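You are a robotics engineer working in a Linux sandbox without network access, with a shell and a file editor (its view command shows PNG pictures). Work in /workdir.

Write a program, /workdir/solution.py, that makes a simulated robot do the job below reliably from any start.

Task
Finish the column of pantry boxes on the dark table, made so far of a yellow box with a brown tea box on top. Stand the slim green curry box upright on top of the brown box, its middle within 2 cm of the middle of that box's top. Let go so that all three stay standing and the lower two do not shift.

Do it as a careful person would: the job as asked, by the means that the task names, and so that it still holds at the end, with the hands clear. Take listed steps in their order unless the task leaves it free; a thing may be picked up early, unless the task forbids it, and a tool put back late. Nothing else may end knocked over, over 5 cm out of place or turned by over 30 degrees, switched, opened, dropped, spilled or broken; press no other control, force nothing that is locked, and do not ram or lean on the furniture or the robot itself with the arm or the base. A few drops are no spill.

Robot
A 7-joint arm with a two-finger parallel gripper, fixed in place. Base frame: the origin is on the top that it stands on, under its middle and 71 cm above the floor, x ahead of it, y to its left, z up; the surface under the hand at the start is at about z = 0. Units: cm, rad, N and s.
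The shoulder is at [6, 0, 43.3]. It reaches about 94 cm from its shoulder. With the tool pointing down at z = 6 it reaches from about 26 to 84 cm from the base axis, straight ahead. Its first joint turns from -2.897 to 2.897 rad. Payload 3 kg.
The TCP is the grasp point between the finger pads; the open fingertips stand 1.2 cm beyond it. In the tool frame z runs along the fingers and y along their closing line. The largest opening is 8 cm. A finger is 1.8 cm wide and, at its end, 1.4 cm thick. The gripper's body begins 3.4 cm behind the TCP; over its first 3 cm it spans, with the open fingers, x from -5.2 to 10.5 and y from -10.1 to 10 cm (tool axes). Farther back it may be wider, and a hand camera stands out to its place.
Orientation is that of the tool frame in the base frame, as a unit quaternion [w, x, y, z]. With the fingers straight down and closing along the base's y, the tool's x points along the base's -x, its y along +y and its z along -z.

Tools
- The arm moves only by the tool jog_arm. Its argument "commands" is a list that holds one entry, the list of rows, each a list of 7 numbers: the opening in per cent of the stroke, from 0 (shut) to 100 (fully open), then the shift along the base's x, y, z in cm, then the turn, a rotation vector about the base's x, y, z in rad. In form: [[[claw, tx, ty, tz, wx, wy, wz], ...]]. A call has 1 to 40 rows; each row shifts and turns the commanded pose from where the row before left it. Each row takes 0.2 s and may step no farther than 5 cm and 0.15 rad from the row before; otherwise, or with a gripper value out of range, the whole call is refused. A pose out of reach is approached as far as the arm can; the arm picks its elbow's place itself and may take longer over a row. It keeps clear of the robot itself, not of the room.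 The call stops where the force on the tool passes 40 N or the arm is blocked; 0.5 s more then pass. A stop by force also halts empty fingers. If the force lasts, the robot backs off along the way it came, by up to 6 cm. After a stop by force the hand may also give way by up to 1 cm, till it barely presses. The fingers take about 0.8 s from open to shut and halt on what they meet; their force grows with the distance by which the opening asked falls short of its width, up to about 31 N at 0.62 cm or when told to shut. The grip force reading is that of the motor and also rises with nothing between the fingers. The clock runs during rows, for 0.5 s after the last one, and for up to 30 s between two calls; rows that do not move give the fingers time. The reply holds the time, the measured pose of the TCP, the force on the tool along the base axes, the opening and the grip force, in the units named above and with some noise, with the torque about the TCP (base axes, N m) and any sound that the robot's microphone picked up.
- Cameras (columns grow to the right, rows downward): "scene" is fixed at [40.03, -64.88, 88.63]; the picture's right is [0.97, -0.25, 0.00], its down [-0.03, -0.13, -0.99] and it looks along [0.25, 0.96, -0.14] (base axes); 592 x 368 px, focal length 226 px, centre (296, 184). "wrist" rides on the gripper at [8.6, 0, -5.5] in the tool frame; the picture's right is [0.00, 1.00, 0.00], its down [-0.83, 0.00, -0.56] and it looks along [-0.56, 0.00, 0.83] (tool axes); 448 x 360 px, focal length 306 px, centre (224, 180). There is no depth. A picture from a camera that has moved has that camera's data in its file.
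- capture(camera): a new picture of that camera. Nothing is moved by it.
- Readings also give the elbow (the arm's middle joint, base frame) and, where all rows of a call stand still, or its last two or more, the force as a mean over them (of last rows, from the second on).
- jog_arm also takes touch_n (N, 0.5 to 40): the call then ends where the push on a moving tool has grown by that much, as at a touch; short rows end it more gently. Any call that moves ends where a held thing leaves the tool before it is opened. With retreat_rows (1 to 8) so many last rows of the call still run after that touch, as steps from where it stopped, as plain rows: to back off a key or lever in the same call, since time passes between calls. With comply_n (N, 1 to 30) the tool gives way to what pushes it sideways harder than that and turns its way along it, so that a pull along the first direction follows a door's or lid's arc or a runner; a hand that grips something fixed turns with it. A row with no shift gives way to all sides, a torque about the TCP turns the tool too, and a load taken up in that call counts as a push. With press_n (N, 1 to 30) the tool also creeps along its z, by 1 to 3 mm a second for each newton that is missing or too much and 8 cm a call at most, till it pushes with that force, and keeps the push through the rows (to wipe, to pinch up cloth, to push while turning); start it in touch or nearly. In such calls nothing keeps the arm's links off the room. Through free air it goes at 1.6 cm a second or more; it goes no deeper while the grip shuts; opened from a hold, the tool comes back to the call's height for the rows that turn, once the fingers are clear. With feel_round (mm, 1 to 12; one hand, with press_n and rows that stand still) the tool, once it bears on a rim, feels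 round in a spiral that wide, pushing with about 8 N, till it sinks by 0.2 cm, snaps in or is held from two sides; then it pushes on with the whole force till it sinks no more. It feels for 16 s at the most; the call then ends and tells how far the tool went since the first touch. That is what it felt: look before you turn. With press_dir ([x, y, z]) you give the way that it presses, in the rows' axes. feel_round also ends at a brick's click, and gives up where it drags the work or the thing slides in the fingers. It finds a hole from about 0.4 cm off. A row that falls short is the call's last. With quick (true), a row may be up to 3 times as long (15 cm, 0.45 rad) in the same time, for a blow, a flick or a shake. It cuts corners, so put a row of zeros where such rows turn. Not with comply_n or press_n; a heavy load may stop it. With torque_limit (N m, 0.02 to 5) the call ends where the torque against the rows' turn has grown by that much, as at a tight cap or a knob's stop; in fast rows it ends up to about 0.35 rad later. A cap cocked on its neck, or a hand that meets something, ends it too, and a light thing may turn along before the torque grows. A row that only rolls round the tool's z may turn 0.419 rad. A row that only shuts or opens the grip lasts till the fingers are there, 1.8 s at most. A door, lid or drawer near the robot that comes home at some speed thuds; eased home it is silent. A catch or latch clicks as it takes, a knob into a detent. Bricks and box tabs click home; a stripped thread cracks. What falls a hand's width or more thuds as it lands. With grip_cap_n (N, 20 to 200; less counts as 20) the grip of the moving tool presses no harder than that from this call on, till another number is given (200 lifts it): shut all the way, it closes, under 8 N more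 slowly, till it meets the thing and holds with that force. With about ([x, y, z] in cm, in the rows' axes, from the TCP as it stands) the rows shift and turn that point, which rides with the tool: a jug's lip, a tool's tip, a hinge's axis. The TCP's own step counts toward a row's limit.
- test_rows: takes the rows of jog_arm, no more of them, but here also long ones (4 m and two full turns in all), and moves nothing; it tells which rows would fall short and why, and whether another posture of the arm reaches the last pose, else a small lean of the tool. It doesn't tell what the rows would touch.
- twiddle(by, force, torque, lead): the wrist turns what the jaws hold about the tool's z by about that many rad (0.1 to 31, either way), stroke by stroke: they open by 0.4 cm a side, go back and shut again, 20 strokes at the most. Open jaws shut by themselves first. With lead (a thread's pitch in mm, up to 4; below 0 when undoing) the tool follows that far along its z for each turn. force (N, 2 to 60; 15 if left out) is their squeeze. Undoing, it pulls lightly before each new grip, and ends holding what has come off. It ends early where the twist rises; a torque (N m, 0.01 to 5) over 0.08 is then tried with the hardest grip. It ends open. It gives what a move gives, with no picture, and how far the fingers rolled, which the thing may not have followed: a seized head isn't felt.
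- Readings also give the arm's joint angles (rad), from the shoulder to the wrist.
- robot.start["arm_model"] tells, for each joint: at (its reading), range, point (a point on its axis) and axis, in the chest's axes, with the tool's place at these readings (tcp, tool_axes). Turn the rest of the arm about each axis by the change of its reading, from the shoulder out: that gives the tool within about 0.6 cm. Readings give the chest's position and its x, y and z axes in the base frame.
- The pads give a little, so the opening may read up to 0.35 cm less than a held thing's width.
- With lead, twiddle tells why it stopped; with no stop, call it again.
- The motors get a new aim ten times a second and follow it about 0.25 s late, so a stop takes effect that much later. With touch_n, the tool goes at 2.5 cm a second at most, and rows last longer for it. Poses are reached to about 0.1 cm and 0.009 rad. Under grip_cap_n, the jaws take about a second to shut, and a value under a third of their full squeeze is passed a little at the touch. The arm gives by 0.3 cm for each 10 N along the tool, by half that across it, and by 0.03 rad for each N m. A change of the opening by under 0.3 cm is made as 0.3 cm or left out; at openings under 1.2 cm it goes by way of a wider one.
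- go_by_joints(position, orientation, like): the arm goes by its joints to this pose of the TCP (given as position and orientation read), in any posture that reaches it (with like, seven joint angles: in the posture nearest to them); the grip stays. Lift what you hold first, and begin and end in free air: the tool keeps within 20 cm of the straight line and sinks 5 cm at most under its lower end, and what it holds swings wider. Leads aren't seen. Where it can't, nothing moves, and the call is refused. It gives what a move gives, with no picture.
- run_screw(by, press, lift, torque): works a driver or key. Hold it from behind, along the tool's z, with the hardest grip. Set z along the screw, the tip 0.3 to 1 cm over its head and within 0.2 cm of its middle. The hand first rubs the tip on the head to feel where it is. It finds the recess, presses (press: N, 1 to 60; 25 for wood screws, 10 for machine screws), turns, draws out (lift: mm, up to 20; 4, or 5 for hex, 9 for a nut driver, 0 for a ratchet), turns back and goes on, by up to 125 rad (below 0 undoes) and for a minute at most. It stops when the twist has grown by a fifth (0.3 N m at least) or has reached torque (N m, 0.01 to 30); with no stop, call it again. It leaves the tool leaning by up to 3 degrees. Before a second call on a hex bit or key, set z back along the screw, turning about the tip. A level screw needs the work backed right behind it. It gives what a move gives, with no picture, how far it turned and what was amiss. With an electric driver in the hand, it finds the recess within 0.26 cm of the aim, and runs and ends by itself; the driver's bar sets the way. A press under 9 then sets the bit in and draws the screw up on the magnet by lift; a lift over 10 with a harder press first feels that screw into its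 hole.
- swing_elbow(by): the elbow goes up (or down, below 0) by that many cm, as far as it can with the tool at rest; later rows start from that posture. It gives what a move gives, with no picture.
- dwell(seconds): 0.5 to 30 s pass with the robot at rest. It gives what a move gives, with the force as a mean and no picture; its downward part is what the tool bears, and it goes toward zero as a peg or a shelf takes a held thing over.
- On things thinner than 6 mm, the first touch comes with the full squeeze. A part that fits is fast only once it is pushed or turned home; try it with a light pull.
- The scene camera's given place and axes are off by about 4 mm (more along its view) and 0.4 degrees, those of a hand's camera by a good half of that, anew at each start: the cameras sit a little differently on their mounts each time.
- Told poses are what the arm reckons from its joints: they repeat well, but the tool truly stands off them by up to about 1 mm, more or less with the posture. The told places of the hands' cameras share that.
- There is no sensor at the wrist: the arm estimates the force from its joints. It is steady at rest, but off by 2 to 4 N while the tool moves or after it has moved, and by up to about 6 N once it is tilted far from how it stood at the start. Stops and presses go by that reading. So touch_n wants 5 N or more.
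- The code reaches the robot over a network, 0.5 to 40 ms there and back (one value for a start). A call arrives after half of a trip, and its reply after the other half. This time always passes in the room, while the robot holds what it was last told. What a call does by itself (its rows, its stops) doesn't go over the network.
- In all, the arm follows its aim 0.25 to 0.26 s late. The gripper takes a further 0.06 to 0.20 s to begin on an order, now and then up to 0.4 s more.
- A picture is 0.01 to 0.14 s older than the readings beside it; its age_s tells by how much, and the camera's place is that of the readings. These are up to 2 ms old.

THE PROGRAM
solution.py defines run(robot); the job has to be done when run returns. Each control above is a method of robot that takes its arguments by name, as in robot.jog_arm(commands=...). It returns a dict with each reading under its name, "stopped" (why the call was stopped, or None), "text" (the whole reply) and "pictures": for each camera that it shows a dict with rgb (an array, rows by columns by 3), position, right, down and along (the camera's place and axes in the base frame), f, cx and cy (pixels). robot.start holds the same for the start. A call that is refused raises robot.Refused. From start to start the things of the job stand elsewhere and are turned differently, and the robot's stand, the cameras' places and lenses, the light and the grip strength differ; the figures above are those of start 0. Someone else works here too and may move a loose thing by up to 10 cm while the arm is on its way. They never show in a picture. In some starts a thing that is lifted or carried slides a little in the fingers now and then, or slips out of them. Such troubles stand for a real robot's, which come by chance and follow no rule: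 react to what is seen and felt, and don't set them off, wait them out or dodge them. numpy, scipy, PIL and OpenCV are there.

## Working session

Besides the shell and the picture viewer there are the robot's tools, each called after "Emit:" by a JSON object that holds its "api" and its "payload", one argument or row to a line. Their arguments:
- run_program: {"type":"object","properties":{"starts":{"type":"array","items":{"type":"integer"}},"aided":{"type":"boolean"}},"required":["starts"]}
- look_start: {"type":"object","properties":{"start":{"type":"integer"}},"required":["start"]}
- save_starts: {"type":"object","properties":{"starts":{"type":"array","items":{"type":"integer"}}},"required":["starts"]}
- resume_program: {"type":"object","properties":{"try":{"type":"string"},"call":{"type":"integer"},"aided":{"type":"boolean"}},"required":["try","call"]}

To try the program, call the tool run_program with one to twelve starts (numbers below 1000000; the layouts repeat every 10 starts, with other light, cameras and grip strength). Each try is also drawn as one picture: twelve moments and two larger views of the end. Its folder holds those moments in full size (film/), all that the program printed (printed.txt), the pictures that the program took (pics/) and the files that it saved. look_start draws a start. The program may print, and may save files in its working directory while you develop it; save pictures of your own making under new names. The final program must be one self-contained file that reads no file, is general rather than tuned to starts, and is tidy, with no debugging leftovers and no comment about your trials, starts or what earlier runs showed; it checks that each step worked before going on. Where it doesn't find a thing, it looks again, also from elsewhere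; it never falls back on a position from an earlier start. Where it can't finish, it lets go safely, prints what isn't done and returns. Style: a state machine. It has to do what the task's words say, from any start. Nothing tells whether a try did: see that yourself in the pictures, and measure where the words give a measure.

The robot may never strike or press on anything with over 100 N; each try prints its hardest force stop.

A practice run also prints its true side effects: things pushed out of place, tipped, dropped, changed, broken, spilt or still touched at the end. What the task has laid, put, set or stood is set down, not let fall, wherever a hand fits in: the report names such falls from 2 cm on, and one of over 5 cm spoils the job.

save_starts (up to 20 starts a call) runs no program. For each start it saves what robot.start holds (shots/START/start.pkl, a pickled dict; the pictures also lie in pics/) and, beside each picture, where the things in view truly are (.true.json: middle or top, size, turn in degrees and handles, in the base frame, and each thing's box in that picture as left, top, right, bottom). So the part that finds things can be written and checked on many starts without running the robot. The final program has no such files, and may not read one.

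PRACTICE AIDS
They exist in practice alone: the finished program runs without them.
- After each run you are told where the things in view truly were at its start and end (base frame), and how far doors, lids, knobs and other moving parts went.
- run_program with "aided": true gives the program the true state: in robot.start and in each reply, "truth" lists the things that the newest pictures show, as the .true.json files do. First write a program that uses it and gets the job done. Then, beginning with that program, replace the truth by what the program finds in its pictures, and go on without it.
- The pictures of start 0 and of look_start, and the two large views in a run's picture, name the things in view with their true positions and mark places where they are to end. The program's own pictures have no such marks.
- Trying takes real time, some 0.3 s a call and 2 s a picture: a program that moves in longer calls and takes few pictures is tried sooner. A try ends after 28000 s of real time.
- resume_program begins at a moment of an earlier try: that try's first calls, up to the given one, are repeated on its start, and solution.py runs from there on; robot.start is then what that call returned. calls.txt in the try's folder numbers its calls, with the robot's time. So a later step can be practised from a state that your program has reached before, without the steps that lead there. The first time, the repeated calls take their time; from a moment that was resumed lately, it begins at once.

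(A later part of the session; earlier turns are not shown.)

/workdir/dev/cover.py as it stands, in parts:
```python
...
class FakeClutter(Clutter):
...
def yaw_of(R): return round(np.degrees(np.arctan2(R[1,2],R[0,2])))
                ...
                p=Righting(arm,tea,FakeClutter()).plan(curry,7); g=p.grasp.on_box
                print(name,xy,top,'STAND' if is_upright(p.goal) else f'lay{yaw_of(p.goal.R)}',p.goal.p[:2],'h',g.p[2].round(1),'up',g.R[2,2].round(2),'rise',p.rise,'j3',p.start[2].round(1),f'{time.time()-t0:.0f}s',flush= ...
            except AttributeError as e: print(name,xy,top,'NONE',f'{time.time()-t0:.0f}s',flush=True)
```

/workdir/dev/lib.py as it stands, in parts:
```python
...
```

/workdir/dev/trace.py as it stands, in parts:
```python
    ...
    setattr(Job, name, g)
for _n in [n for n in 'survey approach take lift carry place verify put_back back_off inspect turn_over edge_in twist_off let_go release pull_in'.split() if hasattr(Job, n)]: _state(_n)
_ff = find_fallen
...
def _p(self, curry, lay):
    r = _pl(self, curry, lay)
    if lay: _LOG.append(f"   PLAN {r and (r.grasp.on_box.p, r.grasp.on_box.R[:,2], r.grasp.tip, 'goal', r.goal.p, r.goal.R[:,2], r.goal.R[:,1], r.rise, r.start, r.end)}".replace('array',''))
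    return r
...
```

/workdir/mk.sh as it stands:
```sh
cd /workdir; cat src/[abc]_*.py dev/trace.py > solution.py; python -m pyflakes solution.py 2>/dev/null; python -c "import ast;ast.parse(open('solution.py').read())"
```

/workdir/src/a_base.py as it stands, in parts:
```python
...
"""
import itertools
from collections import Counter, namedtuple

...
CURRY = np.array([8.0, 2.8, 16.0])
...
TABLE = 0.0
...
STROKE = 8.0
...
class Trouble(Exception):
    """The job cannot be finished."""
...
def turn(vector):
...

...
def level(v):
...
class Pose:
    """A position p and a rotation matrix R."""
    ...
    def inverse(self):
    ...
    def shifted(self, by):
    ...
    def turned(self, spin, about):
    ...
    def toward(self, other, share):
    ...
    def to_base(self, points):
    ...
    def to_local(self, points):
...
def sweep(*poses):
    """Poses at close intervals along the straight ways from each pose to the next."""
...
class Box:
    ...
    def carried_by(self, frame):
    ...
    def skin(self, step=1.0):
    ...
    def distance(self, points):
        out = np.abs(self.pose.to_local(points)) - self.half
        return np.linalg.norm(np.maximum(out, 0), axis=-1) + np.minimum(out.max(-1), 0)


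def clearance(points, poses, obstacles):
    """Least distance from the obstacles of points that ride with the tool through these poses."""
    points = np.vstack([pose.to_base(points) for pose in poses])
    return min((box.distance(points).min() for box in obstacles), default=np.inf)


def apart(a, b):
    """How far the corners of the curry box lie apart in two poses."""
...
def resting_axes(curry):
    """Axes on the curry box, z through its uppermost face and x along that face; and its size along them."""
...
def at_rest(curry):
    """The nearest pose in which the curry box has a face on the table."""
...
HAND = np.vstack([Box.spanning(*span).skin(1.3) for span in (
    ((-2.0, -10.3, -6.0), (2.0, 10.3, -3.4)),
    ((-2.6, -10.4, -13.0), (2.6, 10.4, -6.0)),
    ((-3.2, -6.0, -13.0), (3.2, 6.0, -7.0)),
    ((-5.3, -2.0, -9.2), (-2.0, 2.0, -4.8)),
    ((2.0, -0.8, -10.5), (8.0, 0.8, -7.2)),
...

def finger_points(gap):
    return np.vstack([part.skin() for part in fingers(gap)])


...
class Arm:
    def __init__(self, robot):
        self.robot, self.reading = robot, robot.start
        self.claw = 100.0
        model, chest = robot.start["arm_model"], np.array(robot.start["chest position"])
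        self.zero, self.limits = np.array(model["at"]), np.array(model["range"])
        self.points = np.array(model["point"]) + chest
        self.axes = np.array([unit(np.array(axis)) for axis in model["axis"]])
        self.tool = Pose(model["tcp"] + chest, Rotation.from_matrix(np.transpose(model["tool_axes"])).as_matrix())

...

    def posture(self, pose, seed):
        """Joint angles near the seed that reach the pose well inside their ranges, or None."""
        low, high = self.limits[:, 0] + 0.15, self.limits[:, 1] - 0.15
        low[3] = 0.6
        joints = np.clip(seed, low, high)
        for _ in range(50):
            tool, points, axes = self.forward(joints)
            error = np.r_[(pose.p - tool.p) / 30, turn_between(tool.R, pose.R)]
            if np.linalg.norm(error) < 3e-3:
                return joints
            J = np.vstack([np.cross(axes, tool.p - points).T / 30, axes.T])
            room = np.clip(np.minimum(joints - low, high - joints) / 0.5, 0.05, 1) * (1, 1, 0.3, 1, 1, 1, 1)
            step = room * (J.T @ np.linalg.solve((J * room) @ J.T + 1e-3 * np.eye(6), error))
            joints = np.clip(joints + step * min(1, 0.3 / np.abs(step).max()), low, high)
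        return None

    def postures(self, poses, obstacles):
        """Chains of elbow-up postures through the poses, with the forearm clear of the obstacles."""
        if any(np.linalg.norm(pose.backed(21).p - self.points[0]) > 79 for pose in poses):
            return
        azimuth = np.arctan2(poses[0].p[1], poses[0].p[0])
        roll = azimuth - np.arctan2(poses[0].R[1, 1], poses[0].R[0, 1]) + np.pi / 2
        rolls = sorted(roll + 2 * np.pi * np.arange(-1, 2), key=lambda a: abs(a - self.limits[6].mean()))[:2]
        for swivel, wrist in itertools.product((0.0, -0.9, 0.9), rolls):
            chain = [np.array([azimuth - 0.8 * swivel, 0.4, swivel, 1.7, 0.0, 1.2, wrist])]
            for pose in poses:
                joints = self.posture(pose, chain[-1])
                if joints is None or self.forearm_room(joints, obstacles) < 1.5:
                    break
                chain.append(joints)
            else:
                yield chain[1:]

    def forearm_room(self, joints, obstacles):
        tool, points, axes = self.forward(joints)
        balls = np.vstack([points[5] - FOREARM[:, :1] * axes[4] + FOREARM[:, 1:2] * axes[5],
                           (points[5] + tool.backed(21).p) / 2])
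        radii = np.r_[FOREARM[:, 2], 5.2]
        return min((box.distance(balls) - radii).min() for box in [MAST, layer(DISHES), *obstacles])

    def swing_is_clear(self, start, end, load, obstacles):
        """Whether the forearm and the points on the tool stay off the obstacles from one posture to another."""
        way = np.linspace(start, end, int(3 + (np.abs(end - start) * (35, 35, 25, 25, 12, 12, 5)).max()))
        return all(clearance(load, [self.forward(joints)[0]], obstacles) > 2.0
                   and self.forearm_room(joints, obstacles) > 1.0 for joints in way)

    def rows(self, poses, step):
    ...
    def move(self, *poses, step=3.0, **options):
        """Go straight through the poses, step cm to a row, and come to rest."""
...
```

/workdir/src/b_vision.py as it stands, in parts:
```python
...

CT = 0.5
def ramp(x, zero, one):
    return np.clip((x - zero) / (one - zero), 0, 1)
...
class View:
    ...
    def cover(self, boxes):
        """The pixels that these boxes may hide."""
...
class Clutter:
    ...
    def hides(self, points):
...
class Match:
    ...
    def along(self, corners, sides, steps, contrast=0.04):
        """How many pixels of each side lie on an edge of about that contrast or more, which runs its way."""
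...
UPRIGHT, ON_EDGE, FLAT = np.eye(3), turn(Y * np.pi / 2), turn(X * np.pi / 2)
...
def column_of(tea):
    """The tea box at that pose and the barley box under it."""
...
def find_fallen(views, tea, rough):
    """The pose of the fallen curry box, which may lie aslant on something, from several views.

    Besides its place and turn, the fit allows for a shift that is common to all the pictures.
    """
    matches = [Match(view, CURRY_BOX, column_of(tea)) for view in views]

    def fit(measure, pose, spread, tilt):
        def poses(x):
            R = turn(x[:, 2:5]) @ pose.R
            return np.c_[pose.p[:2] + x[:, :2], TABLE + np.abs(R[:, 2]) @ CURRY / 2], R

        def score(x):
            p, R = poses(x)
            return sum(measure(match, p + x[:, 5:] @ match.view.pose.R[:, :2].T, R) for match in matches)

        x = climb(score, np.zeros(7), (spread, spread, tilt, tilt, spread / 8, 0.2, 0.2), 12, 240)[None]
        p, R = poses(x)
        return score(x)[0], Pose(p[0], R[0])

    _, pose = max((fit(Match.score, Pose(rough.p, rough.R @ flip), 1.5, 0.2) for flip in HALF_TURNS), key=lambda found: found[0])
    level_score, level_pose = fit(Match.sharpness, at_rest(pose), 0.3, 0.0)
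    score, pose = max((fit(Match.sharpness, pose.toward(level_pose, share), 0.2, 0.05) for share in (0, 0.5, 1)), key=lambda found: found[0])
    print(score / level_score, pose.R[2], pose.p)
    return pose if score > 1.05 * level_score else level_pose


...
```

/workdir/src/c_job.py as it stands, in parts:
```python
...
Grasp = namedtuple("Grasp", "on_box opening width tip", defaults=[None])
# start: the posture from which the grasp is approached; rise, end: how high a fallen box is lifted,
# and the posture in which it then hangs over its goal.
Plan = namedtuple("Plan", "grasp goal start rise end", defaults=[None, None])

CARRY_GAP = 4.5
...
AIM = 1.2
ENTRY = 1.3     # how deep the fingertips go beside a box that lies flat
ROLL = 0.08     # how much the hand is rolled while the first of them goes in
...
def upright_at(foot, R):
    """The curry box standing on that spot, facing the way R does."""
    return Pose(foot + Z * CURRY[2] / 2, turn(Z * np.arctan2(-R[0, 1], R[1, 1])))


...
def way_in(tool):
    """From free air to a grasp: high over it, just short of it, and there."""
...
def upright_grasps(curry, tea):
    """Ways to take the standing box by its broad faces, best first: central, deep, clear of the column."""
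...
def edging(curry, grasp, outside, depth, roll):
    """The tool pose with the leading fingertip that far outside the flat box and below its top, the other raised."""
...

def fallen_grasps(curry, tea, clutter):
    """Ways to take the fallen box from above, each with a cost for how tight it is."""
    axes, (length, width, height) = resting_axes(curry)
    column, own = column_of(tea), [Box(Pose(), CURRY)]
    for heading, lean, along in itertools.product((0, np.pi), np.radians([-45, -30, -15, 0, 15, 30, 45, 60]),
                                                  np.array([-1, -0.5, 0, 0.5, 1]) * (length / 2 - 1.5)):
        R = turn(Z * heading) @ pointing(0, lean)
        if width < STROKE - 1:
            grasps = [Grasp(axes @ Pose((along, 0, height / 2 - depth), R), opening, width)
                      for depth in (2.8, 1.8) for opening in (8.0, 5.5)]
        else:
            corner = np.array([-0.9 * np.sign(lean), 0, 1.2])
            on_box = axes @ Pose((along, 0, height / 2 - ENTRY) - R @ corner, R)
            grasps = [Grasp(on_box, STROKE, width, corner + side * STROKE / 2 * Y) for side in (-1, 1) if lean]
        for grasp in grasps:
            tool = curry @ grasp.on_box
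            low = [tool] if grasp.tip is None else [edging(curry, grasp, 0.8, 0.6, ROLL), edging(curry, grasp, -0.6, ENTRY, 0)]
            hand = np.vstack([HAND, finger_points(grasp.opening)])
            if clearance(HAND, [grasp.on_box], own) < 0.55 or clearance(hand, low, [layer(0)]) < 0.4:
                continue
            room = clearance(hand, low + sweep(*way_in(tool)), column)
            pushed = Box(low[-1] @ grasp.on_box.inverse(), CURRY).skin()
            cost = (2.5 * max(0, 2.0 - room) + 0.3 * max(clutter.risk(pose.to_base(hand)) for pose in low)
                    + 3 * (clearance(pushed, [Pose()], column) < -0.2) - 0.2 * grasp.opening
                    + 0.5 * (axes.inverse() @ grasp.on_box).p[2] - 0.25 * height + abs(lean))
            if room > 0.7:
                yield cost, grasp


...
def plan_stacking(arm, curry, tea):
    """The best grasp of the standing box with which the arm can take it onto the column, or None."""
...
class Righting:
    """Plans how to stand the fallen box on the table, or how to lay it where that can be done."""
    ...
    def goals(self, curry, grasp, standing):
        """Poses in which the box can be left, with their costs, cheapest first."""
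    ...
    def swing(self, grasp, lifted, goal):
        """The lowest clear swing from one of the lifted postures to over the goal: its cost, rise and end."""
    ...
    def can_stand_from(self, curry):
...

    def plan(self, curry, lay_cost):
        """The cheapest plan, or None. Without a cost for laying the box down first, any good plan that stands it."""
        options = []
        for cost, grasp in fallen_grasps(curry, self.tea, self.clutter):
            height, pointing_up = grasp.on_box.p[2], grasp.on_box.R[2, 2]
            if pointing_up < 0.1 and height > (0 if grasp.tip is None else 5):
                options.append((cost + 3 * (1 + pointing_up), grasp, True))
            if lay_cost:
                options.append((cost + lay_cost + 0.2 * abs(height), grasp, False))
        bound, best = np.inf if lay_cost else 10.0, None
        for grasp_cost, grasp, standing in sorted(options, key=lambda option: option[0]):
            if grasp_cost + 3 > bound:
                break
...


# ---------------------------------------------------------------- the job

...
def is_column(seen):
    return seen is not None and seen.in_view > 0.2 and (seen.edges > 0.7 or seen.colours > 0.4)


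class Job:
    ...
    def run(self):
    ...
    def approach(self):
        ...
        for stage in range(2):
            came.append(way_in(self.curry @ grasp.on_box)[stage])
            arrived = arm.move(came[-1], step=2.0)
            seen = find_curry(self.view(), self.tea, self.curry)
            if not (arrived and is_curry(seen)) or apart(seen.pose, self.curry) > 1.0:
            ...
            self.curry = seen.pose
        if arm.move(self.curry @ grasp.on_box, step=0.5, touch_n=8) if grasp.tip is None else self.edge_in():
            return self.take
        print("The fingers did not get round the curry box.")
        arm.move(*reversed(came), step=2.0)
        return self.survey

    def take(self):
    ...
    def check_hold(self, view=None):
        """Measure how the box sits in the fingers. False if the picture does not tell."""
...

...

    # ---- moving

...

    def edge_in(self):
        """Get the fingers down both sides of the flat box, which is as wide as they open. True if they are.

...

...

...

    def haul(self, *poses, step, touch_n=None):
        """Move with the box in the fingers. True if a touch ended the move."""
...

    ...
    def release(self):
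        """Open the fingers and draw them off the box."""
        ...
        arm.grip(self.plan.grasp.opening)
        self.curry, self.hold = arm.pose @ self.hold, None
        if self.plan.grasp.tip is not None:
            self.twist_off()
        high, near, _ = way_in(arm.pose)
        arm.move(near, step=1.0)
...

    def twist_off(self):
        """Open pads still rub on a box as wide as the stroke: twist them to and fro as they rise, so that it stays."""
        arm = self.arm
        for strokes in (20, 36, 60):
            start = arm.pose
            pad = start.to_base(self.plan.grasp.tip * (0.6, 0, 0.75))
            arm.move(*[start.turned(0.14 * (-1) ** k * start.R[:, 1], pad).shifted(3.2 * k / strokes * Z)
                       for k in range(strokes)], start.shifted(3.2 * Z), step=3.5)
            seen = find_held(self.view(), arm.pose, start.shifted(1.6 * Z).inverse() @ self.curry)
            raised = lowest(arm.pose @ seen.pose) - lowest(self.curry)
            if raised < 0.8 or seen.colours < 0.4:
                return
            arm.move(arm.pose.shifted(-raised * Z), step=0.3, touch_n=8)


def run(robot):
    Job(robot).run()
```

```bash
cd /workdir && cp -r src src_v2 && python - <<'E'
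s=open('src/b_vision.py').read()
s=s.replace("CT = 0.5\n","").replace("16, CT)","16, 0.3)").replace("    print(score / level_score, pose.R[2], pose.p)\n","")
open('src/b_vision.py','w').write(s)

s=open('src/a_base.py').read()
s=s.replace('''                joints = self.posture(pose, chain[-1])
                if joints is None or self.forearm_room(joints, obstacles) < 1.5:
                    break
                chain.append(joints)
            else:
                yield chain[1:]
''','''                joints = self.posture(pose, chain[-1])
                if joints is None or self.forearm_room(joints, obstacles) < self.margin:
                    break
                # Where the wrist is nearly straight, a small move of the tool spins the forearm round.
                if abs(joints[5]) < 0.3 or len(chain) > 1 and (joints[5] * chain[-1][5] < 0 or abs(joints[4] - chain[-1][4]) > 1):
                    break
                chain.append(joints)
            else:
                yield chain[1:]

    def keeps_clear(self, poses, obstacles):
        """Whether the forearm can be expected to stay off the obstacles from the present posture on."""
        joints = self.joints
        for pose in sweep(self.pose, *poses):
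            joints = self.posture(pose, joints, 0.03)
            if joints is None or self.forearm_room(joints, obstacles) < 0.6:
                self.margin += 1.0
                return False
        return True
''')
s=s.replace('''        self.claw = 100.0
''','''        self.claw = 100.0
        self.margin = 1.5   # room that plans leave round the forearm
''')
s=s.replace('''    def posture(self, pose, seed):
        """Joint angles near the seed that reach the pose well inside their ranges, or None."""
        low, high = self.limits[:, 0] + 0.15, self.limits[:, 1] - 0.15
        low[3] = 0.6
''','''    def posture(self, pose, seed, spare=0.15):
        """Joint angles near the seed that reach the pose with that much of their ranges to spare, or None."""
        low, high = self.limits[:, 0] + spare, self.limits[:, 1] - spare
        low[3] = 0.45 + spare
''')
open('src/a_base.py','w').write(s)

s=open('src/c_job.py').read()
s=s.replace('''# start: the posture from which the grasp is approached; rise, end: how high a fallen box is lifted,
# and the posture in which it then hangs over its goal.
Plan = namedtuple("Plan", "grasp goal start rise end", defaults=[None, None])
''','''# start: the posture from which the grasp is approached; rise, end: how high a fallen box is lifted, and the
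# posture in which it then hangs over its goal; slide: how far its foot is drawn along if it is tipped up instead.
Plan = namedtuple("Plan", "grasp goal start rise end slide", defaults=[None, None, None])
''')
s=s.replace("ENTRY = 1.3 ","ENTRY = 1.6 ")
s=s.replace("turn(Z * np.arctan2(-R[0, 1], R[1, 1])))","turn(Z * np.arctan2(R[1, 0], R[0, 0])))")
s=s.replace('''def fallen_grasps(''','''def way_down(curry, grasp):
    """From free air to a grasp of the fallen box, by way of the outermost poses of edging in."""
    high, near, tool = way_in(curry @ grasp.on_box)
    if grasp.tip is None:
        return [high, near, tool]
    return [high, near, edging(curry, grasp, 0.8, 0.6, ROLL), edging(curry, grasp, -1.0, 0, ROLL), tool]


def tipping(curry, grasp, slide):
    """Tool poses that raise the flat box by its top end, as on a hinge between the pads; and where it then stands."""
    foot, hinge = -CURRY / 2 * (0, np.sign(curry.R[2, 1]), 1), grasp.tip * (1, 0, 1)
    tool, start = curry @ grasp.on_box, Pose(curry.to_base(foot), curry.R)
    end = Pose(level(start.p + slide * curry.R[:, 2]) + TABLE * Z, upright_at(start.p, curry.R).R)
    poses = []
    for share in np.linspace(0.1, 1, 10):
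        box = Pose(start.toward(end, 1 - np.cos(share * np.pi / 2)).p, start.toward(end, share).R) @ Pose(-foot)
        R = turn(np.cross(curry.R[:, 0], box.R[:, 0])) @ tool.R
        poses.append(Pose((box @ grasp.on_box).to_base(hinge) - R @ hinge, R))
    return poses, box


def can_tip(grasp):
    """Whether the flat box would hang straight from this grasp, top up."""
    return grasp.tip is not None and grasp.on_box.p[2] > 5 and -0.6 < grasp.on_box.R[2, 2] < 0


def fallen_grasps(''')
s=s.replace("np.array([-1, -0.5, 0, 0.5, 1]) * (length / 2 - 1.5)):","np.array([-1, -0.5, 0, 0.5, 1]) * (length / 2 - 1.2)):")
s=s.replace('''            low = [tool] if grasp.tip is None else [edging(curry, grasp, 0.8, 0.6, ROLL), edging(curry, grasp, -0.6, ENTRY, 0)]
''','''            low = [tool] if grasp.tip is None else [edging(curry, grasp, 0.8, 0.6, ROLL), edging(curry, grasp, -0.6, ENTRY, 0)]
''')
s=s.replace("room = clearance(hand, low + sweep(*way_in(tool)), column)","room = clearance(hand, low + sweep(*way_down(curry, grasp)), column)")
s=s.replace('''                    + 0.5 * (axes.inverse() @ grasp.on_box).p[2] - 0.25 * height + abs(lean))''',
'''                    + 0.5 * (axes.inverse() @ grasp.on_box).p[2] - 0.25 * height + abs(lean)
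                    + (grasp.tip is not None) * max(0, tool.to_base(grasp.tip)[2] - TABLE - height + ENTRY))''')
a=s.index("    def plan(self, curry, lay_cost):"); b=s.index("# ---------------------------------------------------------------- the job")
s=s[:a]+'''    def tipping_plans(self, curry, grasp):
        """Plans that tip the box up where it lies, with their costs. Only over bare table may its foot be drawn along."""
        hand = np.vstack([HAND, finger_points(STROKE)])
        for slide in (0, 7, 14) if apart(curry, at_rest(curry)) < 0.1 else (0,) if curry.R[2, 2] > -0.02 else ():
            poses, goal = tipping(curry, grasp, slide)
            poses += way_in(poses[-1])[1::-1]
            room = min(clearance(hand, sweep(*poses), self.column) - 1, clearance(Box(goal, CURRY).skin(), [Pose()], self.column) - 2)
            around = Box(goal.shifted(-7 * Z), (CURRY[0], CURRY[1] + 3, 1)).skin()
            if room > 0.7 and upright_grasps(goal, self.tea):
                for chain in itertools.islice(self.arm.postures(way_down(curry, grasp) + poses, self.column), 1):
                    cost = 2.5 * max(0, 2.0 - room) + 12 * self.clutter.hides(around).mean() + 0.02 * slide
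                    yield cost, Plan(grasp, goal, chain[0], slide=slide)

    def carrying_plans(self, curry, grasp, standing, bound):
        """Plans that lift the box and stand or lay it elsewhere, with their costs, till these pass the bound."""
        lifted = [(curry @ grasp.on_box).shifted(rise * Z) for rise in self.RISES]
        chain = next(self.arm.postures(way_down(curry, grasp) + lifted, self.column), None)
        for goal_cost, goal in self.goals(curry, grasp, standing) if chain else []:
            if goal_cost + 2.5 > bound:
                break
            for swing_cost, rise, end in self.swing(grasp, chain[-len(lifted):], goal):
                if goal_cost + swing_cost < bound and (standing or self.can_stand_from(goal)):
                    bound = goal_cost + swing_cost
                    yield bound, Plan(grasp, goal, chain[0], rise, end)

    def plan(self, curry, lay_cost):
        """The cheapest plan, or None. Without a cost for laying the box down first, any good plan that stands it."""
        options = []
        for cost, grasp in fallen_grasps(curry, self.tea, self.clutter):
            height, pointing_up = grasp.on_box.p[2], grasp.on_box.R[2, 2]
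            if can_tip(grasp):
                options.append((cost, grasp, True))
            elif grasp.tip is None and pointing_up < 0.1 and height > 0:
                options.append((cost + 3 * (1 + pointing_up), grasp, True))
            if lay_cost:
                options.append((cost + lay_cost + 0.2 * abs(height), grasp, False))
        bound, best = np.inf if lay_cost else 6.0, None
        for grasp_cost, grasp, standing in sorted(options, key=lambda option: option[0]):
            if grasp_cost > bound:
                break
            tipped = standing and can_tip(grasp)
            for cost, plan in (self.tipping_plans(curry, grasp) if tipped
                               else self.carrying_plans(curry, grasp, standing, bound - grasp_cost)):
                if grasp_cost + cost < bound:
                    bound, best = grasp_cost + cost, plan
                    if not lay_cost:
                        return best
        return best


'''+s[b:]
s=s.replace("seen.in_view > 0.2 and (seen.edges > 0.7 or seen.colours > 0.4)","seen.in_view > 0.2 and seen.colours > (0.15 if seen.edges > 0.7 else 0.4)")

s=s.replace('''            came.append(way_in(self.curry @ grasp.on_box)[stage])
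            arrived = arm.move(came[-1], step=2.0)
''','''            way = way_down(self.curry, grasp)[stage:]
            came.append(way[0])
            arrived = arm.keeps_clear(way, column_of(self.tea)) and arm.move(came[-1], step=2.0)
''')
s=s.replace('''        if arm.move(self.curry @ grasp.on_box, step=0.5, touch_n=8) if grasp.tip is None else self.edge_in():
            return self.take
        print("The fingers did not get round the curry box.")
        arm.move(*reversed(came), step=2.0)
        return self.survey
''','''        if arm.keeps_clear(way_down(self.curry, grasp)[2:], column_of(self.tea)):
            if grasp.tip is not None:
                return self.edge_in
            if arm.move(self.curry @ grasp.on_box, step=0.5, touch_n=8):
                return self.take
        print("The fingers did not get round the curry box.")
        arm.move(*reversed(came), step=2.0)
        return self.survey

    def edge_in(self):
        """Get the fingers down both sides of the flat box, which is as wide as they open.

        Each fingertip in turn feels its top. Then the first goes down beside it and pushes it along,
        which leaves the second just clear of its far edge, and the hand rolls level and presses down.
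        """
        arm, grasp = self.arm, self.plan.grasp
        up = self.curry.R @ resting_axes(self.curry)[0].R[:, 2]

        def pose(outside, depth, roll):
            return edging(self.curry, grasp, outside, depth, roll)

        def sunk():
            return (pose(0, 0, 0).to_base(grasp.tip) - arm.pose.to_base(grasp.tip)) @ up

        def feel(outside):
            arm.move(pose(outside, -1.4, ROLL), step=1.0)
            missed = arm.move(pose(outside, 1.8, ROLL), step=0.15, touch_n=6)
            depth = sunk()
            arm.move(pose(outside, depth - 1.0, ROLL), step=1.0)
            return np.nan if missed else depth

        near, far = feel(-1.0) + ROLL * 1.4, feel(0.8) - ROLL * STROKE
        if not abs(far - near) < 1.4:
            print("The top of the curry box was not felt where it was seen.")
            arm.move(*way_in(self.curry @ grasp.on_box)[1::-1], step=2.0)
            return self.survey
        inward = -np.sign(grasp.tip[1]) * pose(0, 0, 0).R[:, 1]
        self.curry = self.curry.turned((near - far) / 7.3 * np.cross(inward, up), pose(0, 0, 0).to_base(grasp.tip)).shifted(-near * up)
        arm.move(pose(0.8, -0.6, ROLL), pose(0.8, 0.33, ROLL), pose(-0.4, 0.33, ROLL), step=0.3)
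        arm.move(pose(-0.55, 0.33, 0), step=0.1, touch_n=25)
        unloaded = arm.reading["wrist_force"] @ up
        for _ in range(9):
            if sunk() > ENTRY - 0.15 or arm.reading["wrist_force"] @ up - unloaded > 23:
                break
            arm.move(arm.pose.shifted(-0.35 * up), step=0.1)
        depth = sunk()
        self.curry = arm.pose.shifted((depth - ENTRY) * up) @ grasp.on_box.inverse()
        self.hold = arm.pose.inverse() @ self.curry
        if depth > 0.8:
            return self.take if self.plan.slide is None else self.tip_up
        print("The fingers did not get round the curry box.")
        self.release()
        return self.survey

    def tip_up(self):
        """Raise the flat box by its top end, loosely held, till it stands."""
        arm = self.arm
        grasp = self.plan.grasp._replace(on_box=self.hold.inverse())
        poses, goal = tipping(self.curry, grasp, self.plan.slide)
        arm.move(poses[0], step=0.5)
        arm.move(*poses[1:], step=0.7)
        self.hold = arm.pose.inverse() @ goal
        self.release()
        return self.survey
''')
a=s.index("    def edge_in(self):",s.index("# ---- moving")); b=s.index("    def haul(")
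s=s[:a]+s[b:]
s=s.replace('''        self.curry, self.hold = arm.pose @ self.hold, None
        if self.plan.grasp.tip is not None:
            self.twist_off()
''','''        self.curry = arm.pose @ self.hold
        if self.plan.grasp.tip is not None:
            self.twist_off()
        self.hold = None
''')
a=s.index("    def twist_off("); b=s.index("def run(robot)")
s=s[:a]+'''    def twist_off(self):
        """Open pads still cling to a box as wide as the stroke: twist them to and fro as they rise, till it stays behind."""
        arm, tip = self.arm, self.plan.grasp.tip * (1, 0, 1)
        spot = self.hold.inverse().to_base(tip)
        for _ in range(40):
            start = arm.pose
            arm.move(*[start.turned(0.139 * (-1) ** k * start.R[:, 1], start.to_base(0.6 * tip)).shifted(0.04 * k * Z)
                       for k in range(10)], start.shifted(0.4 * Z), step=3.5)
            box = arm.pose @ self.hold if self.check_hold() else self.curry
            if Box(box, CURRY).distance(arm.pose.to_base(tip)) > 0.6:
                return
            raised = (box.to_base(spot) - self.curry.to_base(spot))[2]
            if raised > 0.4:
                arm.move(arm.pose.shifted((0.2 - raised) * Z), step=0.3)
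        raise Trouble("it clings to the fingers")


'''+s[b:]
open('src/c_job.py','w').write(s)
s=open('dev/trace.py').read()
s=s.replace("turn_over edge_in","turn_over tip_up edge_in").replace("r.rise, r.start","r.rise, r.slide, r.start")
open('dev/trace.py','w').write(s)
s=open('dev/cover.py').read()
s=s.replace("'rise',p.rise,","'rise',p.rise,'slide',p.slide,")
open('dev/cover.py','w').write(s)
E
sh mk.sh; (python dev/cover.py '((20,68),(20,42))' > /tmp/c1.txt 2>&1 &) ; python dev/cover.py '((30,66),(12,62))' > /tmp/c2.txt 2>&1; cat /tmp/c1.txt /tmp/c2.txt
```

```text
Still running in the background as job /tmp/bash_jobs.1000/5a13817c57fa (pid 7424).
```

```bash
cat /tmp/c1.txt /tmp/c2.txt
```

```text
flat (20, 68) -180 STAND [29.4 68. ] h 6.2 up -0.26 rise None slide 0 j3 -0.0 22s
flat (20, 68) -135 STAND [26.65 74.65] h 6.2 up -0.26 rise None slide 0 j3 0.8 13s
flat (20, 68) -90 lay-150 [24. 70.] h 0.6 up 0.26 rise 9.0 slide None j3 -0.0 74s
flat (20, 68) -45 lay45 [22. 64.] h -0.6 up -0.26 rise 9.0 slide None j3 -0.6 27s
flat (20, 68) 0 STAND [17.6 68. ] h 6.2 up -0.26 rise None slide 7 j3 -0.7 19s
flat (20, 68) 45 lay45 [22. 64.] h -0.6 up -0.26 rise 9.0 slide None j3 0.0 82s
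flat (20, 68) 90 lay150 [22. 64.] h -0.6 up -0.26 rise 9.0 slide None j3 0.0 200s
flat (20, 68) 135 lay135 [22. 64.] h -0.6 up -0.26 rise 9.0 slide None j3 -0.0 135s
flat (20, 42) -180 STAND [15.4 42. ] h 6.6 up -0.5 rise None slide 14 j3 0.0 17s
flat (30, 66) -180 STAND [32.4 66. ] h 6.2 up -0.26 rise None slide 7 j3 -0.0 48s
flat (30, 66) -135 lay-165 [24. 70.] h 0.6 up 0.26 rise 9.0 slide None j3 0.0 54s
flat (30, 66) -90 lay-150 [24. 70.] h 0.6 up 0.26 rise 9.0 slide None j3 -0.0 76s
flat (30, 66) -45 lay-15 [24. 70.] h 0.6 up 0.26 rise 9.0 slide None j3 -0.7 63s
flat (30, 66) 0 lay0 [28. 66.] h 0.6 up 0.26 rise 9.0 slide None j3 -0.8 18s
flat (30, 66) 45 lay45 [22. 64.] h -0.6 up -0.26 rise 9.0 slide None j3 0.0 16s
flat (30, 66) 90 lay150 [22. 64.] h -0.6 up -0.26 rise 9.0 slide None j3 0.0 282s
flat (30, 66) 135 STAND [31.7 64.3] h 6.2 up -0.26 rise None slide 7 j3 -0.0 21s
flat (12, 62) -180 lay-180 [24. 70.] h 0.6 up 0.26 rise 9.0 slide None j3 0.0 37s
```

```bash
cd /workdir && kill -- -$(cat /tmp/bash_jobs.1000/5a13817c57fa/pid); pkill -f cover.py; cat > /tmp/p.py <<'E'
import sys; sys.argv=['x']; __name__='m'
exec(open('/workdir/dev/cover.py').read())
import cProfile,pstats
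R=turn(Z*np.radians(45-yaw_of(FLAT)))@FLAT; curry=at_rest(Pose((20,68,0),R))
cProfile.run("Righting(arm,tea,FakeClutter()).plan(curry,7)","/tmp/prof")
pstats.Stats("/tmp/prof").sort_stats("cumtime").print_stats(28)
print(len(HAND))
E
python /tmp/p.py | cut -c1-150
```

```text
Sun Dec 27 01:48:27 2026    /tmp/prof

         13489634 function calls (13489625 primitive calls) in 112.131 seconds

   Ordered by: cumulative time
   List reduced from 201 to 28 due to restriction <28>

   ncalls  tottime  percall  cumtime  percall filename:lineno(function)
        1    0.000    0.000  112.161  112.161 {built-in method builtins.exec}
        1    0.000    0.000  112.161  112.161 <string>:1(<module>)
      2/1    0.002    0.001  112.092  112.092 <string>:241(plan)
       12    0.016    0.001   95.395    7.950 <string>:216(tipping_plans)
       27    1.641    0.061   93.145    3.450 <string>:43(upright_grasps)
    32071    0.805    0.000   49.325    0.002 <string>:124(clearance)
    15215    0.681    0.000   49.000    0.003 <string>:190(finger_points)
    61087    6.953    0.000   46.144    0.001 <string>:114(skin)
    48854    0.451    0.000   41.506    0.001 {built-in method builtins.min}
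    85914    0.519    0.000   40.949    0.000 <string>:127(<genexpr>)
    55051    8.500    0.000   39.569    0.001 <string>:119(distance)
   384662   23.883    0.000   23.883    0.000 {method 'reduce' of 'numpy.ufunc' objects}
       41    0.004    0.000   23.073    0.563 <string>:229(carrying_plans)
    56620    0.266    0.000   14.805    0.000 {method 'max' of 'numpy.ndarray' objects}
        1    0.000    0.000   14.052   14.052 <string>:210(can_stand_from)
      118    0.084    0.001    7.672    0.065 <string>:100(fallen_grasps)
   172903    7.293    0.000    7.293    0.000 <string>:84(to_base)
       20    0.127    0.006    6.115    0.306 <string>:188(goals)
    55051    6.055    0.000    6.055    0.000 <string>:87(to_local)


1433
```

```bash
cd /workdir && python - <<'E'
s=open('src/a_base.py').read()
s=s.replace("import itertools\n","import functools\nimport itertools\n")
s=s.replace('''        out = np.abs(self.pose.to_local(points)) - self.half
        return np.linalg.norm(np.maximum(out, 0), axis=-1) + np.minimum(out.max(-1), 0)
''','''        out = np.abs(self.pose.R.T @ points.T - (self.pose.p @ self.pose.R)[:, None]) - self.half[:, None]
        return np.sqrt(np.square(np.maximum(out, 0)).sum(0)) + np.minimum(out.max(0), 0)
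''')
s=s.replace('''    points = np.vstack([pose.to_base(points) for pose in poses])
    return min((box.distance(points).min() for box in obstacles), default=np.inf)
''','''    return min((box.carried_by(pose.inverse()).distance(points).min() for pose in poses for box in obstacles), default=np.inf)
''')
s=s.replace("def finger_points(gap):","@functools.cache\ndef finger_points(gap):")
open('src/a_base.py','w').write(s)
s=open('src/c_job.py').read()
s=s.replace("Box(box, CURRY).distance(arm.pose.to_base(tip)) > 0.6","clearance(tip[None], [arm.pose], [Box(box, CURRY)]) > 0.6")
s=s.replace('''            if room > 0.7 and upright_grasps(goal, self.tea):
                for chain in itertools.islice(self.arm.postures(way_down(curry, grasp) + poses, self.column), 1):
                    cost = 2.5 * max(0, 2.0 - room) + 12 * self.clutter.hides(around).mean() + 0.02 * slide
                    yield cost, Plan(grasp, goal, chain[0], slide=slide)
''','''            cost = 2.5 * max(0, 2.0 - room) + 12 * self.clutter.hides(around).mean() + 0.02 * slide
            if room > 0.7 and cost < bound:
                chain = next(self.arm.postures(way_down(curry, grasp) + poses, self.column), None)
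                if chain and plan_stacking(self.arm, goal, self.tea):
                    bound = cost
                    yield cost, Plan(grasp, goal, chain[0], slide=slide)
''')
s=s.replace("def tipping_plans(self, curry, grasp):","def tipping_plans(self, curry, grasp, bound):").replace("self.tipping_plans(curry, grasp) if","self.tipping_plans(curry, grasp, bound - grasp_cost) if")
s=s.replace('''                if grasp_cost + cost < bound:
                    bound, best = grasp_cost + cost, plan
                    if not lay_cost:
                        return best
''','''                bound, best = grasp_cost + cost, plan
                if not lay_cost:
                    return best
''')
open('src/c_job.py','w').write(s)
E
python /tmp/p.py | cut -c1-150 | head -30; sh mk.sh
```

```text
Sun Dec 27 01:49:03 2026    /tmp/prof

         2116049 function calls (2116040 primitive calls) in 14.114 seconds

   Ordered by: cumulative time
   List reduced from 208 to 28 due to restriction <28>

   ncalls  tottime  percall  cumtime  percall filename:lineno(function)
        1    0.000    0.000   14.116   14.116 {built-in method builtins.exec}
        1    0.000    0.000   14.116   14.116 <string>:1(<module>)
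      2/1    0.003    0.001   14.045   14.045 <string>:243(plan)
       41    0.005    0.000   10.675    0.260 <string>:231(carrying_plans)
     7279    0.093    0.000    5.589    0.001 {built-in method builtins.min}
     4824    0.043    0.000    5.512    0.001 <string>:125(clearance)
    32427    0.218    0.000    5.386    0.000 <string>:127(<genexpr>)
      118    0.047    0.000    4.355    0.037 <string>:100(fallen_grasps)
        1    0.000    0.000    3.894    3.894 <string>:210(can_stand_from)
       20    0.104    0.005    3.642    0.182 <string>:188(goals)
    28839    2.800    0.000    3.548    0.000 <string>:120(distance)
     8447    1.047    0.000    3.354    0.000 <string>:46(turn_between)
       93    0.014    0.000    3.062    0.033 <string>:255(postures)
       12    0.006    0.001    2.905    0.242 <string>:216(tipping_plans)
       67    0.000    0.000    2.808    0.042 {built-in method builtins.next}
      283    0.327    0.001    2.764    0.010 <string>:239(posture)
      194    0.044    0.000    2.075    0.011 <string>:92(sweep)
     4860    0.145    0.000    1.898    0.000 <string>:82(toward)
        1    0.000    0.000    1.412    1.412 <string>:154(plan_stacking)
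        1    0.054    0.054    1.298    1.298 <string>:43(upright_grasps)
   123745    1.070    0.000    1.070    0.000 {method 'reduce' of 'numpy.ufunc' objects}
```

Emit:
{"api": "resume_program", "payload": {
  "try": "030_start36",
  "call": 51,
  "aided": true
}}

```text
start 36: the program ran to its end; ended at 1266 s after 555 calls; force stops 2, the hardest at 43 N; side effects: curry tipped; picture: runs/059_start36/film.png
truly, at the start (base frame, cm): curry roux box middle [18.8, 60.9, 8.0], turned 180.0 degrees; roasted tea box middle [30.0, 50.0, 21.0], turned 180.0 degrees
truly, at the end (base frame, cm): curry roux box middle [18.9, 36.5, 1.4], turned -142.0 degrees; roasted tea box middle [30.2, 50.0, 21.0], turned -177.0 degrees; barley tea box middle [30.2, 49.9, 7.5], turned -177.0 degrees; measuring jug middle [0.0, 31.8, 6.0], turned 90.0 degrees; rice ball plunger middle [6.7, 43.1, 2.5], turned 90.0 degrees
truly, parts that move: rice cooker start key slides from 0 (shut) to 2 (open) mm: -0 at the start, -0 to -0 on the way, -0 at the end; rice cooker cancel key slides from 0 (shut) to 2 (open) mm: -0 at the start, -0 to -0 on the way, -0 at the end; dumpling press leaf turns from 0 (shut) to 180 (open) degrees: -0 at the start, -0 to -0 on the way, -0 at the end
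The fingers did not get round the curry box.
The curry box is not where it was seen before.
The curry box is not where it was seen before.
The curry box is not where it was seen before.
The curry box is not where it was seen before.
The curry box is not where it was seen before.
The curry box is not where it was seen before.
The curry box is not where it was seen before.
The curry box is not where it was seen before.
The curry box is not where it was seen before.
The curry box is not where it was seen before.
The curry box is not where it was seen before.
The curry box is not where it was seen before.
The curry box is not where it was seen before.
The curry box is not where it was seen before.
The curry box is not where it was seen before.
The curry box is not where it was seen before.
The curry box is not where it was seen before.
The curry box is not where it was seen before.
Not done: the curry box is not standing on the column, because the step 'survey' keeps failing.
```

```bash
cd /workdir && head -c 6500 runs/059_start36/trace.txt; echo; grep -c PLAN runs/059_start36/trace.txt
```

```text
survey t=78.0 tcp=[12.13 27.5  49.02] gap=8.0 j=[ 1.26 -0.92  0.07  2.68  0.06  1.37  0.14]
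  pic 0 scene ['[20.7, 45.9, 1.4] yaw-171.0 tilt90']
   find_curry [20.21 46.5   1.4 ] rot[90.  9.  9.] c0.86 e0.81 v1.00
   find_column [29.77 50.47 21.  ] rot[ 0.  0. -2.] c0.55 e0.80 v1.00
  pic 1 wrist ['[20.7, 45.9, 1.4] yaw-171.0 tilt90']
   find_column [30.14 50.14 21.  ] rot[0. 0. 8.] c0.76 e0.71 v1.00
   find_curry [20.53 46.41  1.4 ] rot[90.  8.  8.] c0.86 e0.60 v0.44
  pic 2 wrist ['[20.7, 45.9, 1.4] yaw-171.0 tilt90']
   find_column [30.05 50.09 21.  ] rot[0. 0. 4.] c0.81 e0.72 v1.00
   find_curry [20.53 46.46  1.4 ] rot[90.  7.  7.] c0.83 e0.61 v0.63
  pic 3 wrist ['[20.7, 45.9, 1.4] yaw-171.0 tilt90']
   find_column [30.18 50.   21.  ] rot[0. 0. 3.] c0.30 e0.73 v1.00
   find_curry [20.96 46.28  1.4 ] rot[90.  7.  7.] c0.81 e0.76 v0.94
inspect t=95.9 tcp=[12.15 27.54 48.97] gap=8.0 j=[ 1.26 -0.92  0.07  2.68  0.05  1.37  0.14]
  pic 4 wrist ['[20.7, 45.9, 1.4] yaw-171.0 tilt90']
  pic 5 wrist ['[20.7, 45.9, 1.4] yaw-171.0 tilt90']
  pic 6 wrist ['[20.7, 45.9, 1.4] yaw-171.0 tilt90']
   find_fallen [20.7  46.11  1.4 ] top[ 0.16 -0.99  0.  ] front[-0.  0.  1.]
approach t=104.5 tcp=[27.34 43.4  49.01] gap=8.0 j=[ 1.18 -0.22  0.03  2.18 -0.3   1.22 -1.4 ]
   PLAN (([0.  , 1.28, 3.61]), ([ 0.  , -0.71, -0.71]), ([-0.9,  4. ,  1.2]), 'goal', ([20. , 36. ,  1.4]), ([ 0.63, -0.77,  0.  ]), ([0., 0., 1.]), np.float64(35.0), None, ([ 1.24, -0.41, -0.04,  2.82,  1.49,  0.35,  1.25]), ([ 0.82, -0.49,  0.01,  2.8 ,  1.  ,  0.99,  1.07]))
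  pic 7 wrist ['[20.7, 45.9, 1.4] yaw-171.0 tilt90']
   find_curry [20.45 46.26  1.4 ] rot[90.  8.  8.] c0.76 e0.73 v0.99
  pic 8 wrist ['[20.7, 45.9, 1.4] yaw-171.0 tilt90']
   find_curry [20.62 46.39  1.4 ] rot[90.  7.  7.] c0.60 e0.51 v0.92
edge_in t=146.9 tcp=[21.78 38.86  6.65] gap=8.0 j=[ 1.16  0.58 -0.08  2.51  2.42  0.77  0.09]
   STOP [20.43 42.76  4.63] F=[1.4, 2.4, 1.9] stopped in row 12: the force on the tool changed by as much as was asked; the commanded pose now lies on the row's line, as far along as the tool got
   STOP [22.17 42.98  3.95] F=[0.4, 2.4, 3.6] stopped in row 17: the force on the tool changed by as much as was asked; the commanded pose now lies on the row's line, as far along as the tool got
   STOP [20.62 42.78  2.92] F=[2.0, 2.5, 2.8] stopped in row 3: the force on the tool passed its limit at 40 N (the readings are from after the stop); the commanded pose is now the measured one
take t=179.7 tcp=[20.61 42.87  2.57] gap=8.0 j=[ 1.17  0.73 -0.02  2.35  2.53  0.76  0.07]
  pic 9 wrist ['[20.3, 45.9, 1.4] yaw-172.0 tilt90']
   find_held [ 1.55 -0.01  3.91] rot[-101. -101.   42.] c0.64 e0.41 v0.72
lift t=181.2 tcp=[20.62 42.89  2.46] gap=7.98 j=[ 1.17  0.74 -0.02  2.35  2.53  0.76  0.06]
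  pic 10 wrist ['[19.8, 45.7, 3.8] yaw-172.0 tilt90']
   find_held [ 1.56 -0.01  3.91] rot[-101. -101.   42.] c0.65 e0.39 v0.72
turn_over t=183.3 tcp=[20.15 42.65  4.85] gap=7.98 j=[ 1.17  0.66 -0.01  2.4   2.52  0.72  0.08]
  pic 11 wrist ['[20.7, 35.3, 6.2] yaw-141.0 tilt85']
   find_held [ 1.12 -0.03  4.12] rot[-106. -107.   35.] c0.52 e0.38 v0.70
  pic 12 wrist ['[20.6, 35.4, 3.3] yaw-141.0 tilt94']
   find_held [ 1.13 -0.01  4.12] rot[-106. -107.   35.] c0.53 e0.39 v0.70
   STOP [22.55 32.86  2.79] F=[-1.9, 4.9, 0.2] stopped in row 13: the force on the tool changed by as much as was asked; the commanded pose now lies on the row's line, as far along as the tool got
  pic 13 wrist ['[20.6, 35.3, 1.8] yaw-141.0 tilt93']
   find_held [ 1.08 -0.04  4.21] rot[-106. -107.   35.] c0.53 e0.38 v0.70
release t=203.2 tcp=[22.55 32.86  2.79] gap=7.98 j=[ 0.76  0.75  0.03  2.43  1.69  0.92 -0.05]
twist_off t=204.6 tcp=[22.53 32.88  2.76] gap=8.0 j=[ 0.76  0.75  0.03  2.43  1.69  0.92 -0.05]
  pic 14 wrist ['[20.2, 35.8, 1.4] yaw-140.0 tilt90']
   find_held [ 0.72 -0.02  5.28] rot[-108. -109.   33.] c0.61 e0.42 v0.79
  pic 15 wrist ['[19.7, 36.4, 1.4] yaw-141.0 tilt90']
   find_held [ 0.88 -0.05  6.01] rot[-108. -109.   33.] c0.64 e0.44 v0.87
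  pic 16 wrist ['[19.3, 36.9, 1.4] yaw-140.0 tilt90']
   find_held [ 0.81 -0.02  6.87] rot[-108. -109.   33.] c0.66 e0.47 v0.96
  pic 17 wrist ['[19.2, 37.0, 1.4] yaw-140.0 tilt90']
   find_held [ 0.69 -0.03  7.26] rot[-108. -109.   33.] c0.66 e0.49 v1.00
  pic 18 wrist ['[19.2, 37.0, 1.4] yaw-140.0 tilt90']
   find_held [0.39 0.01 7.46] rot[-108. -109.   33.] c0.66 e0.51 v1.00
survey t=236.2 tcp=[25.3  29.43 36.03] gap=8.0 j=[ 0.72 -0.41 -0.13  2.81  1.01  1.13  0.84]
  pic 19 scene ['[19.2, 37.0, 1.4] yaw-140.0 tilt90']
   find_curry [18.63 37.7   1.4 ] rot[86. 32. 32.] c0.72 e0.50 v0.60
  pic 20 wrist ['[19.2, 37.0, 1.4] yaw-140.0 tilt90']
   find_column [30.08 50.21 21.  ] rot[0. 0. 3.] c0.78 e0.73 v1.00
   find_curry [18.84 37.56  1.4 ] rot[86. 31. 31.] c0.79 e0.77 v1.00
inspect t=244.1 tcp=[33.16 43.87 53.13] gap=8.0 j=[ 1.05 -0.23  0.04  2.11 -0.27  1.14 -1.94]
  pic 21 wrist ['[19.2, 37.0, 1.4] yaw-140.0 tilt90']
  pic 22 wrist ['[19.2, 37.0, 1.4] yaw-140.0 tilt90']
  pic 23 wrist ['[19.2, 37.0, 1.4] yaw-140.0 tilt90']
   find_fallen [19.06 37.24  1.4 ] top[ 0.64 -0.76 -0.  ] front[ 0. -0.  1.]
approach t=256.4 tcp=[25.05 34.39 49.  ] gap=8.0 j=[ 1.12 -0.51  0.07  2.44 -0.27  1.24 -1.41]
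   PLAN (([0.  , 1.29, 6.62]), ([ 0.  , -0.87, -0.5 ]), ([-0.9,  4. ,  1.2]), 'goal', ([22.03, 33.72,  8.  ]), ([-0., -0.,  1.]), ([-0.64,  0.76, -0.  ]), None, 14, ([ 0.81, -0.51, -0.  ,  2.81,  0.68,  0.9 ,  1.23]), None)
  pic 24 wrist ['[19.2, 37.0, 1.4] yaw-140.0 tilt90']
   find_curry [18.76 37.28  1.4 ] rot[86. 31. 31.] c0.78 e0.76 v1.00
  pic 25 wrist ['[19.2, 37.0, 1.4] yaw-140.0 tilt90']
   find_curry [18.74 37.2   1.4 ] rot[86. 32. 32.] c0.65 e0.35 v0.61
edge_in t=287.6 tcp=[24.7  30.06  7.46] gap=8.0 j=[0.91 0.49 0.04 2.58 1.67 0.5  0.15]
   STOP [22.31 31.6   4.68] F=[-0.7, 2.8, 1.9] stopped in row 11: the force on the tool changed by as much as was asked; the commanded pose now lies on the row's line, as far along as the tool got
   STOP [23.75 32.76  3.99] F=[0.6, 3.5, 2.6] stopped in row 16: the force on the tool changed by as much as was asked; the commanded pose now lies on the row's line, as far along as the tool got
   STOP [22.72 31.88  4.09] F=[0.1, 4.4, 2.6] stopped in row 4: the force on the tool passed its limit at 43 N (the readings are from after the stop); the commanded pose is now the measured one
release t=316.0 tcp=[22.78 31.89  3.93] gap=8.0 j=[0.9  0.62 0.1  2.48 1.66 0.47 0.23]
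twist_off t=3
20
```

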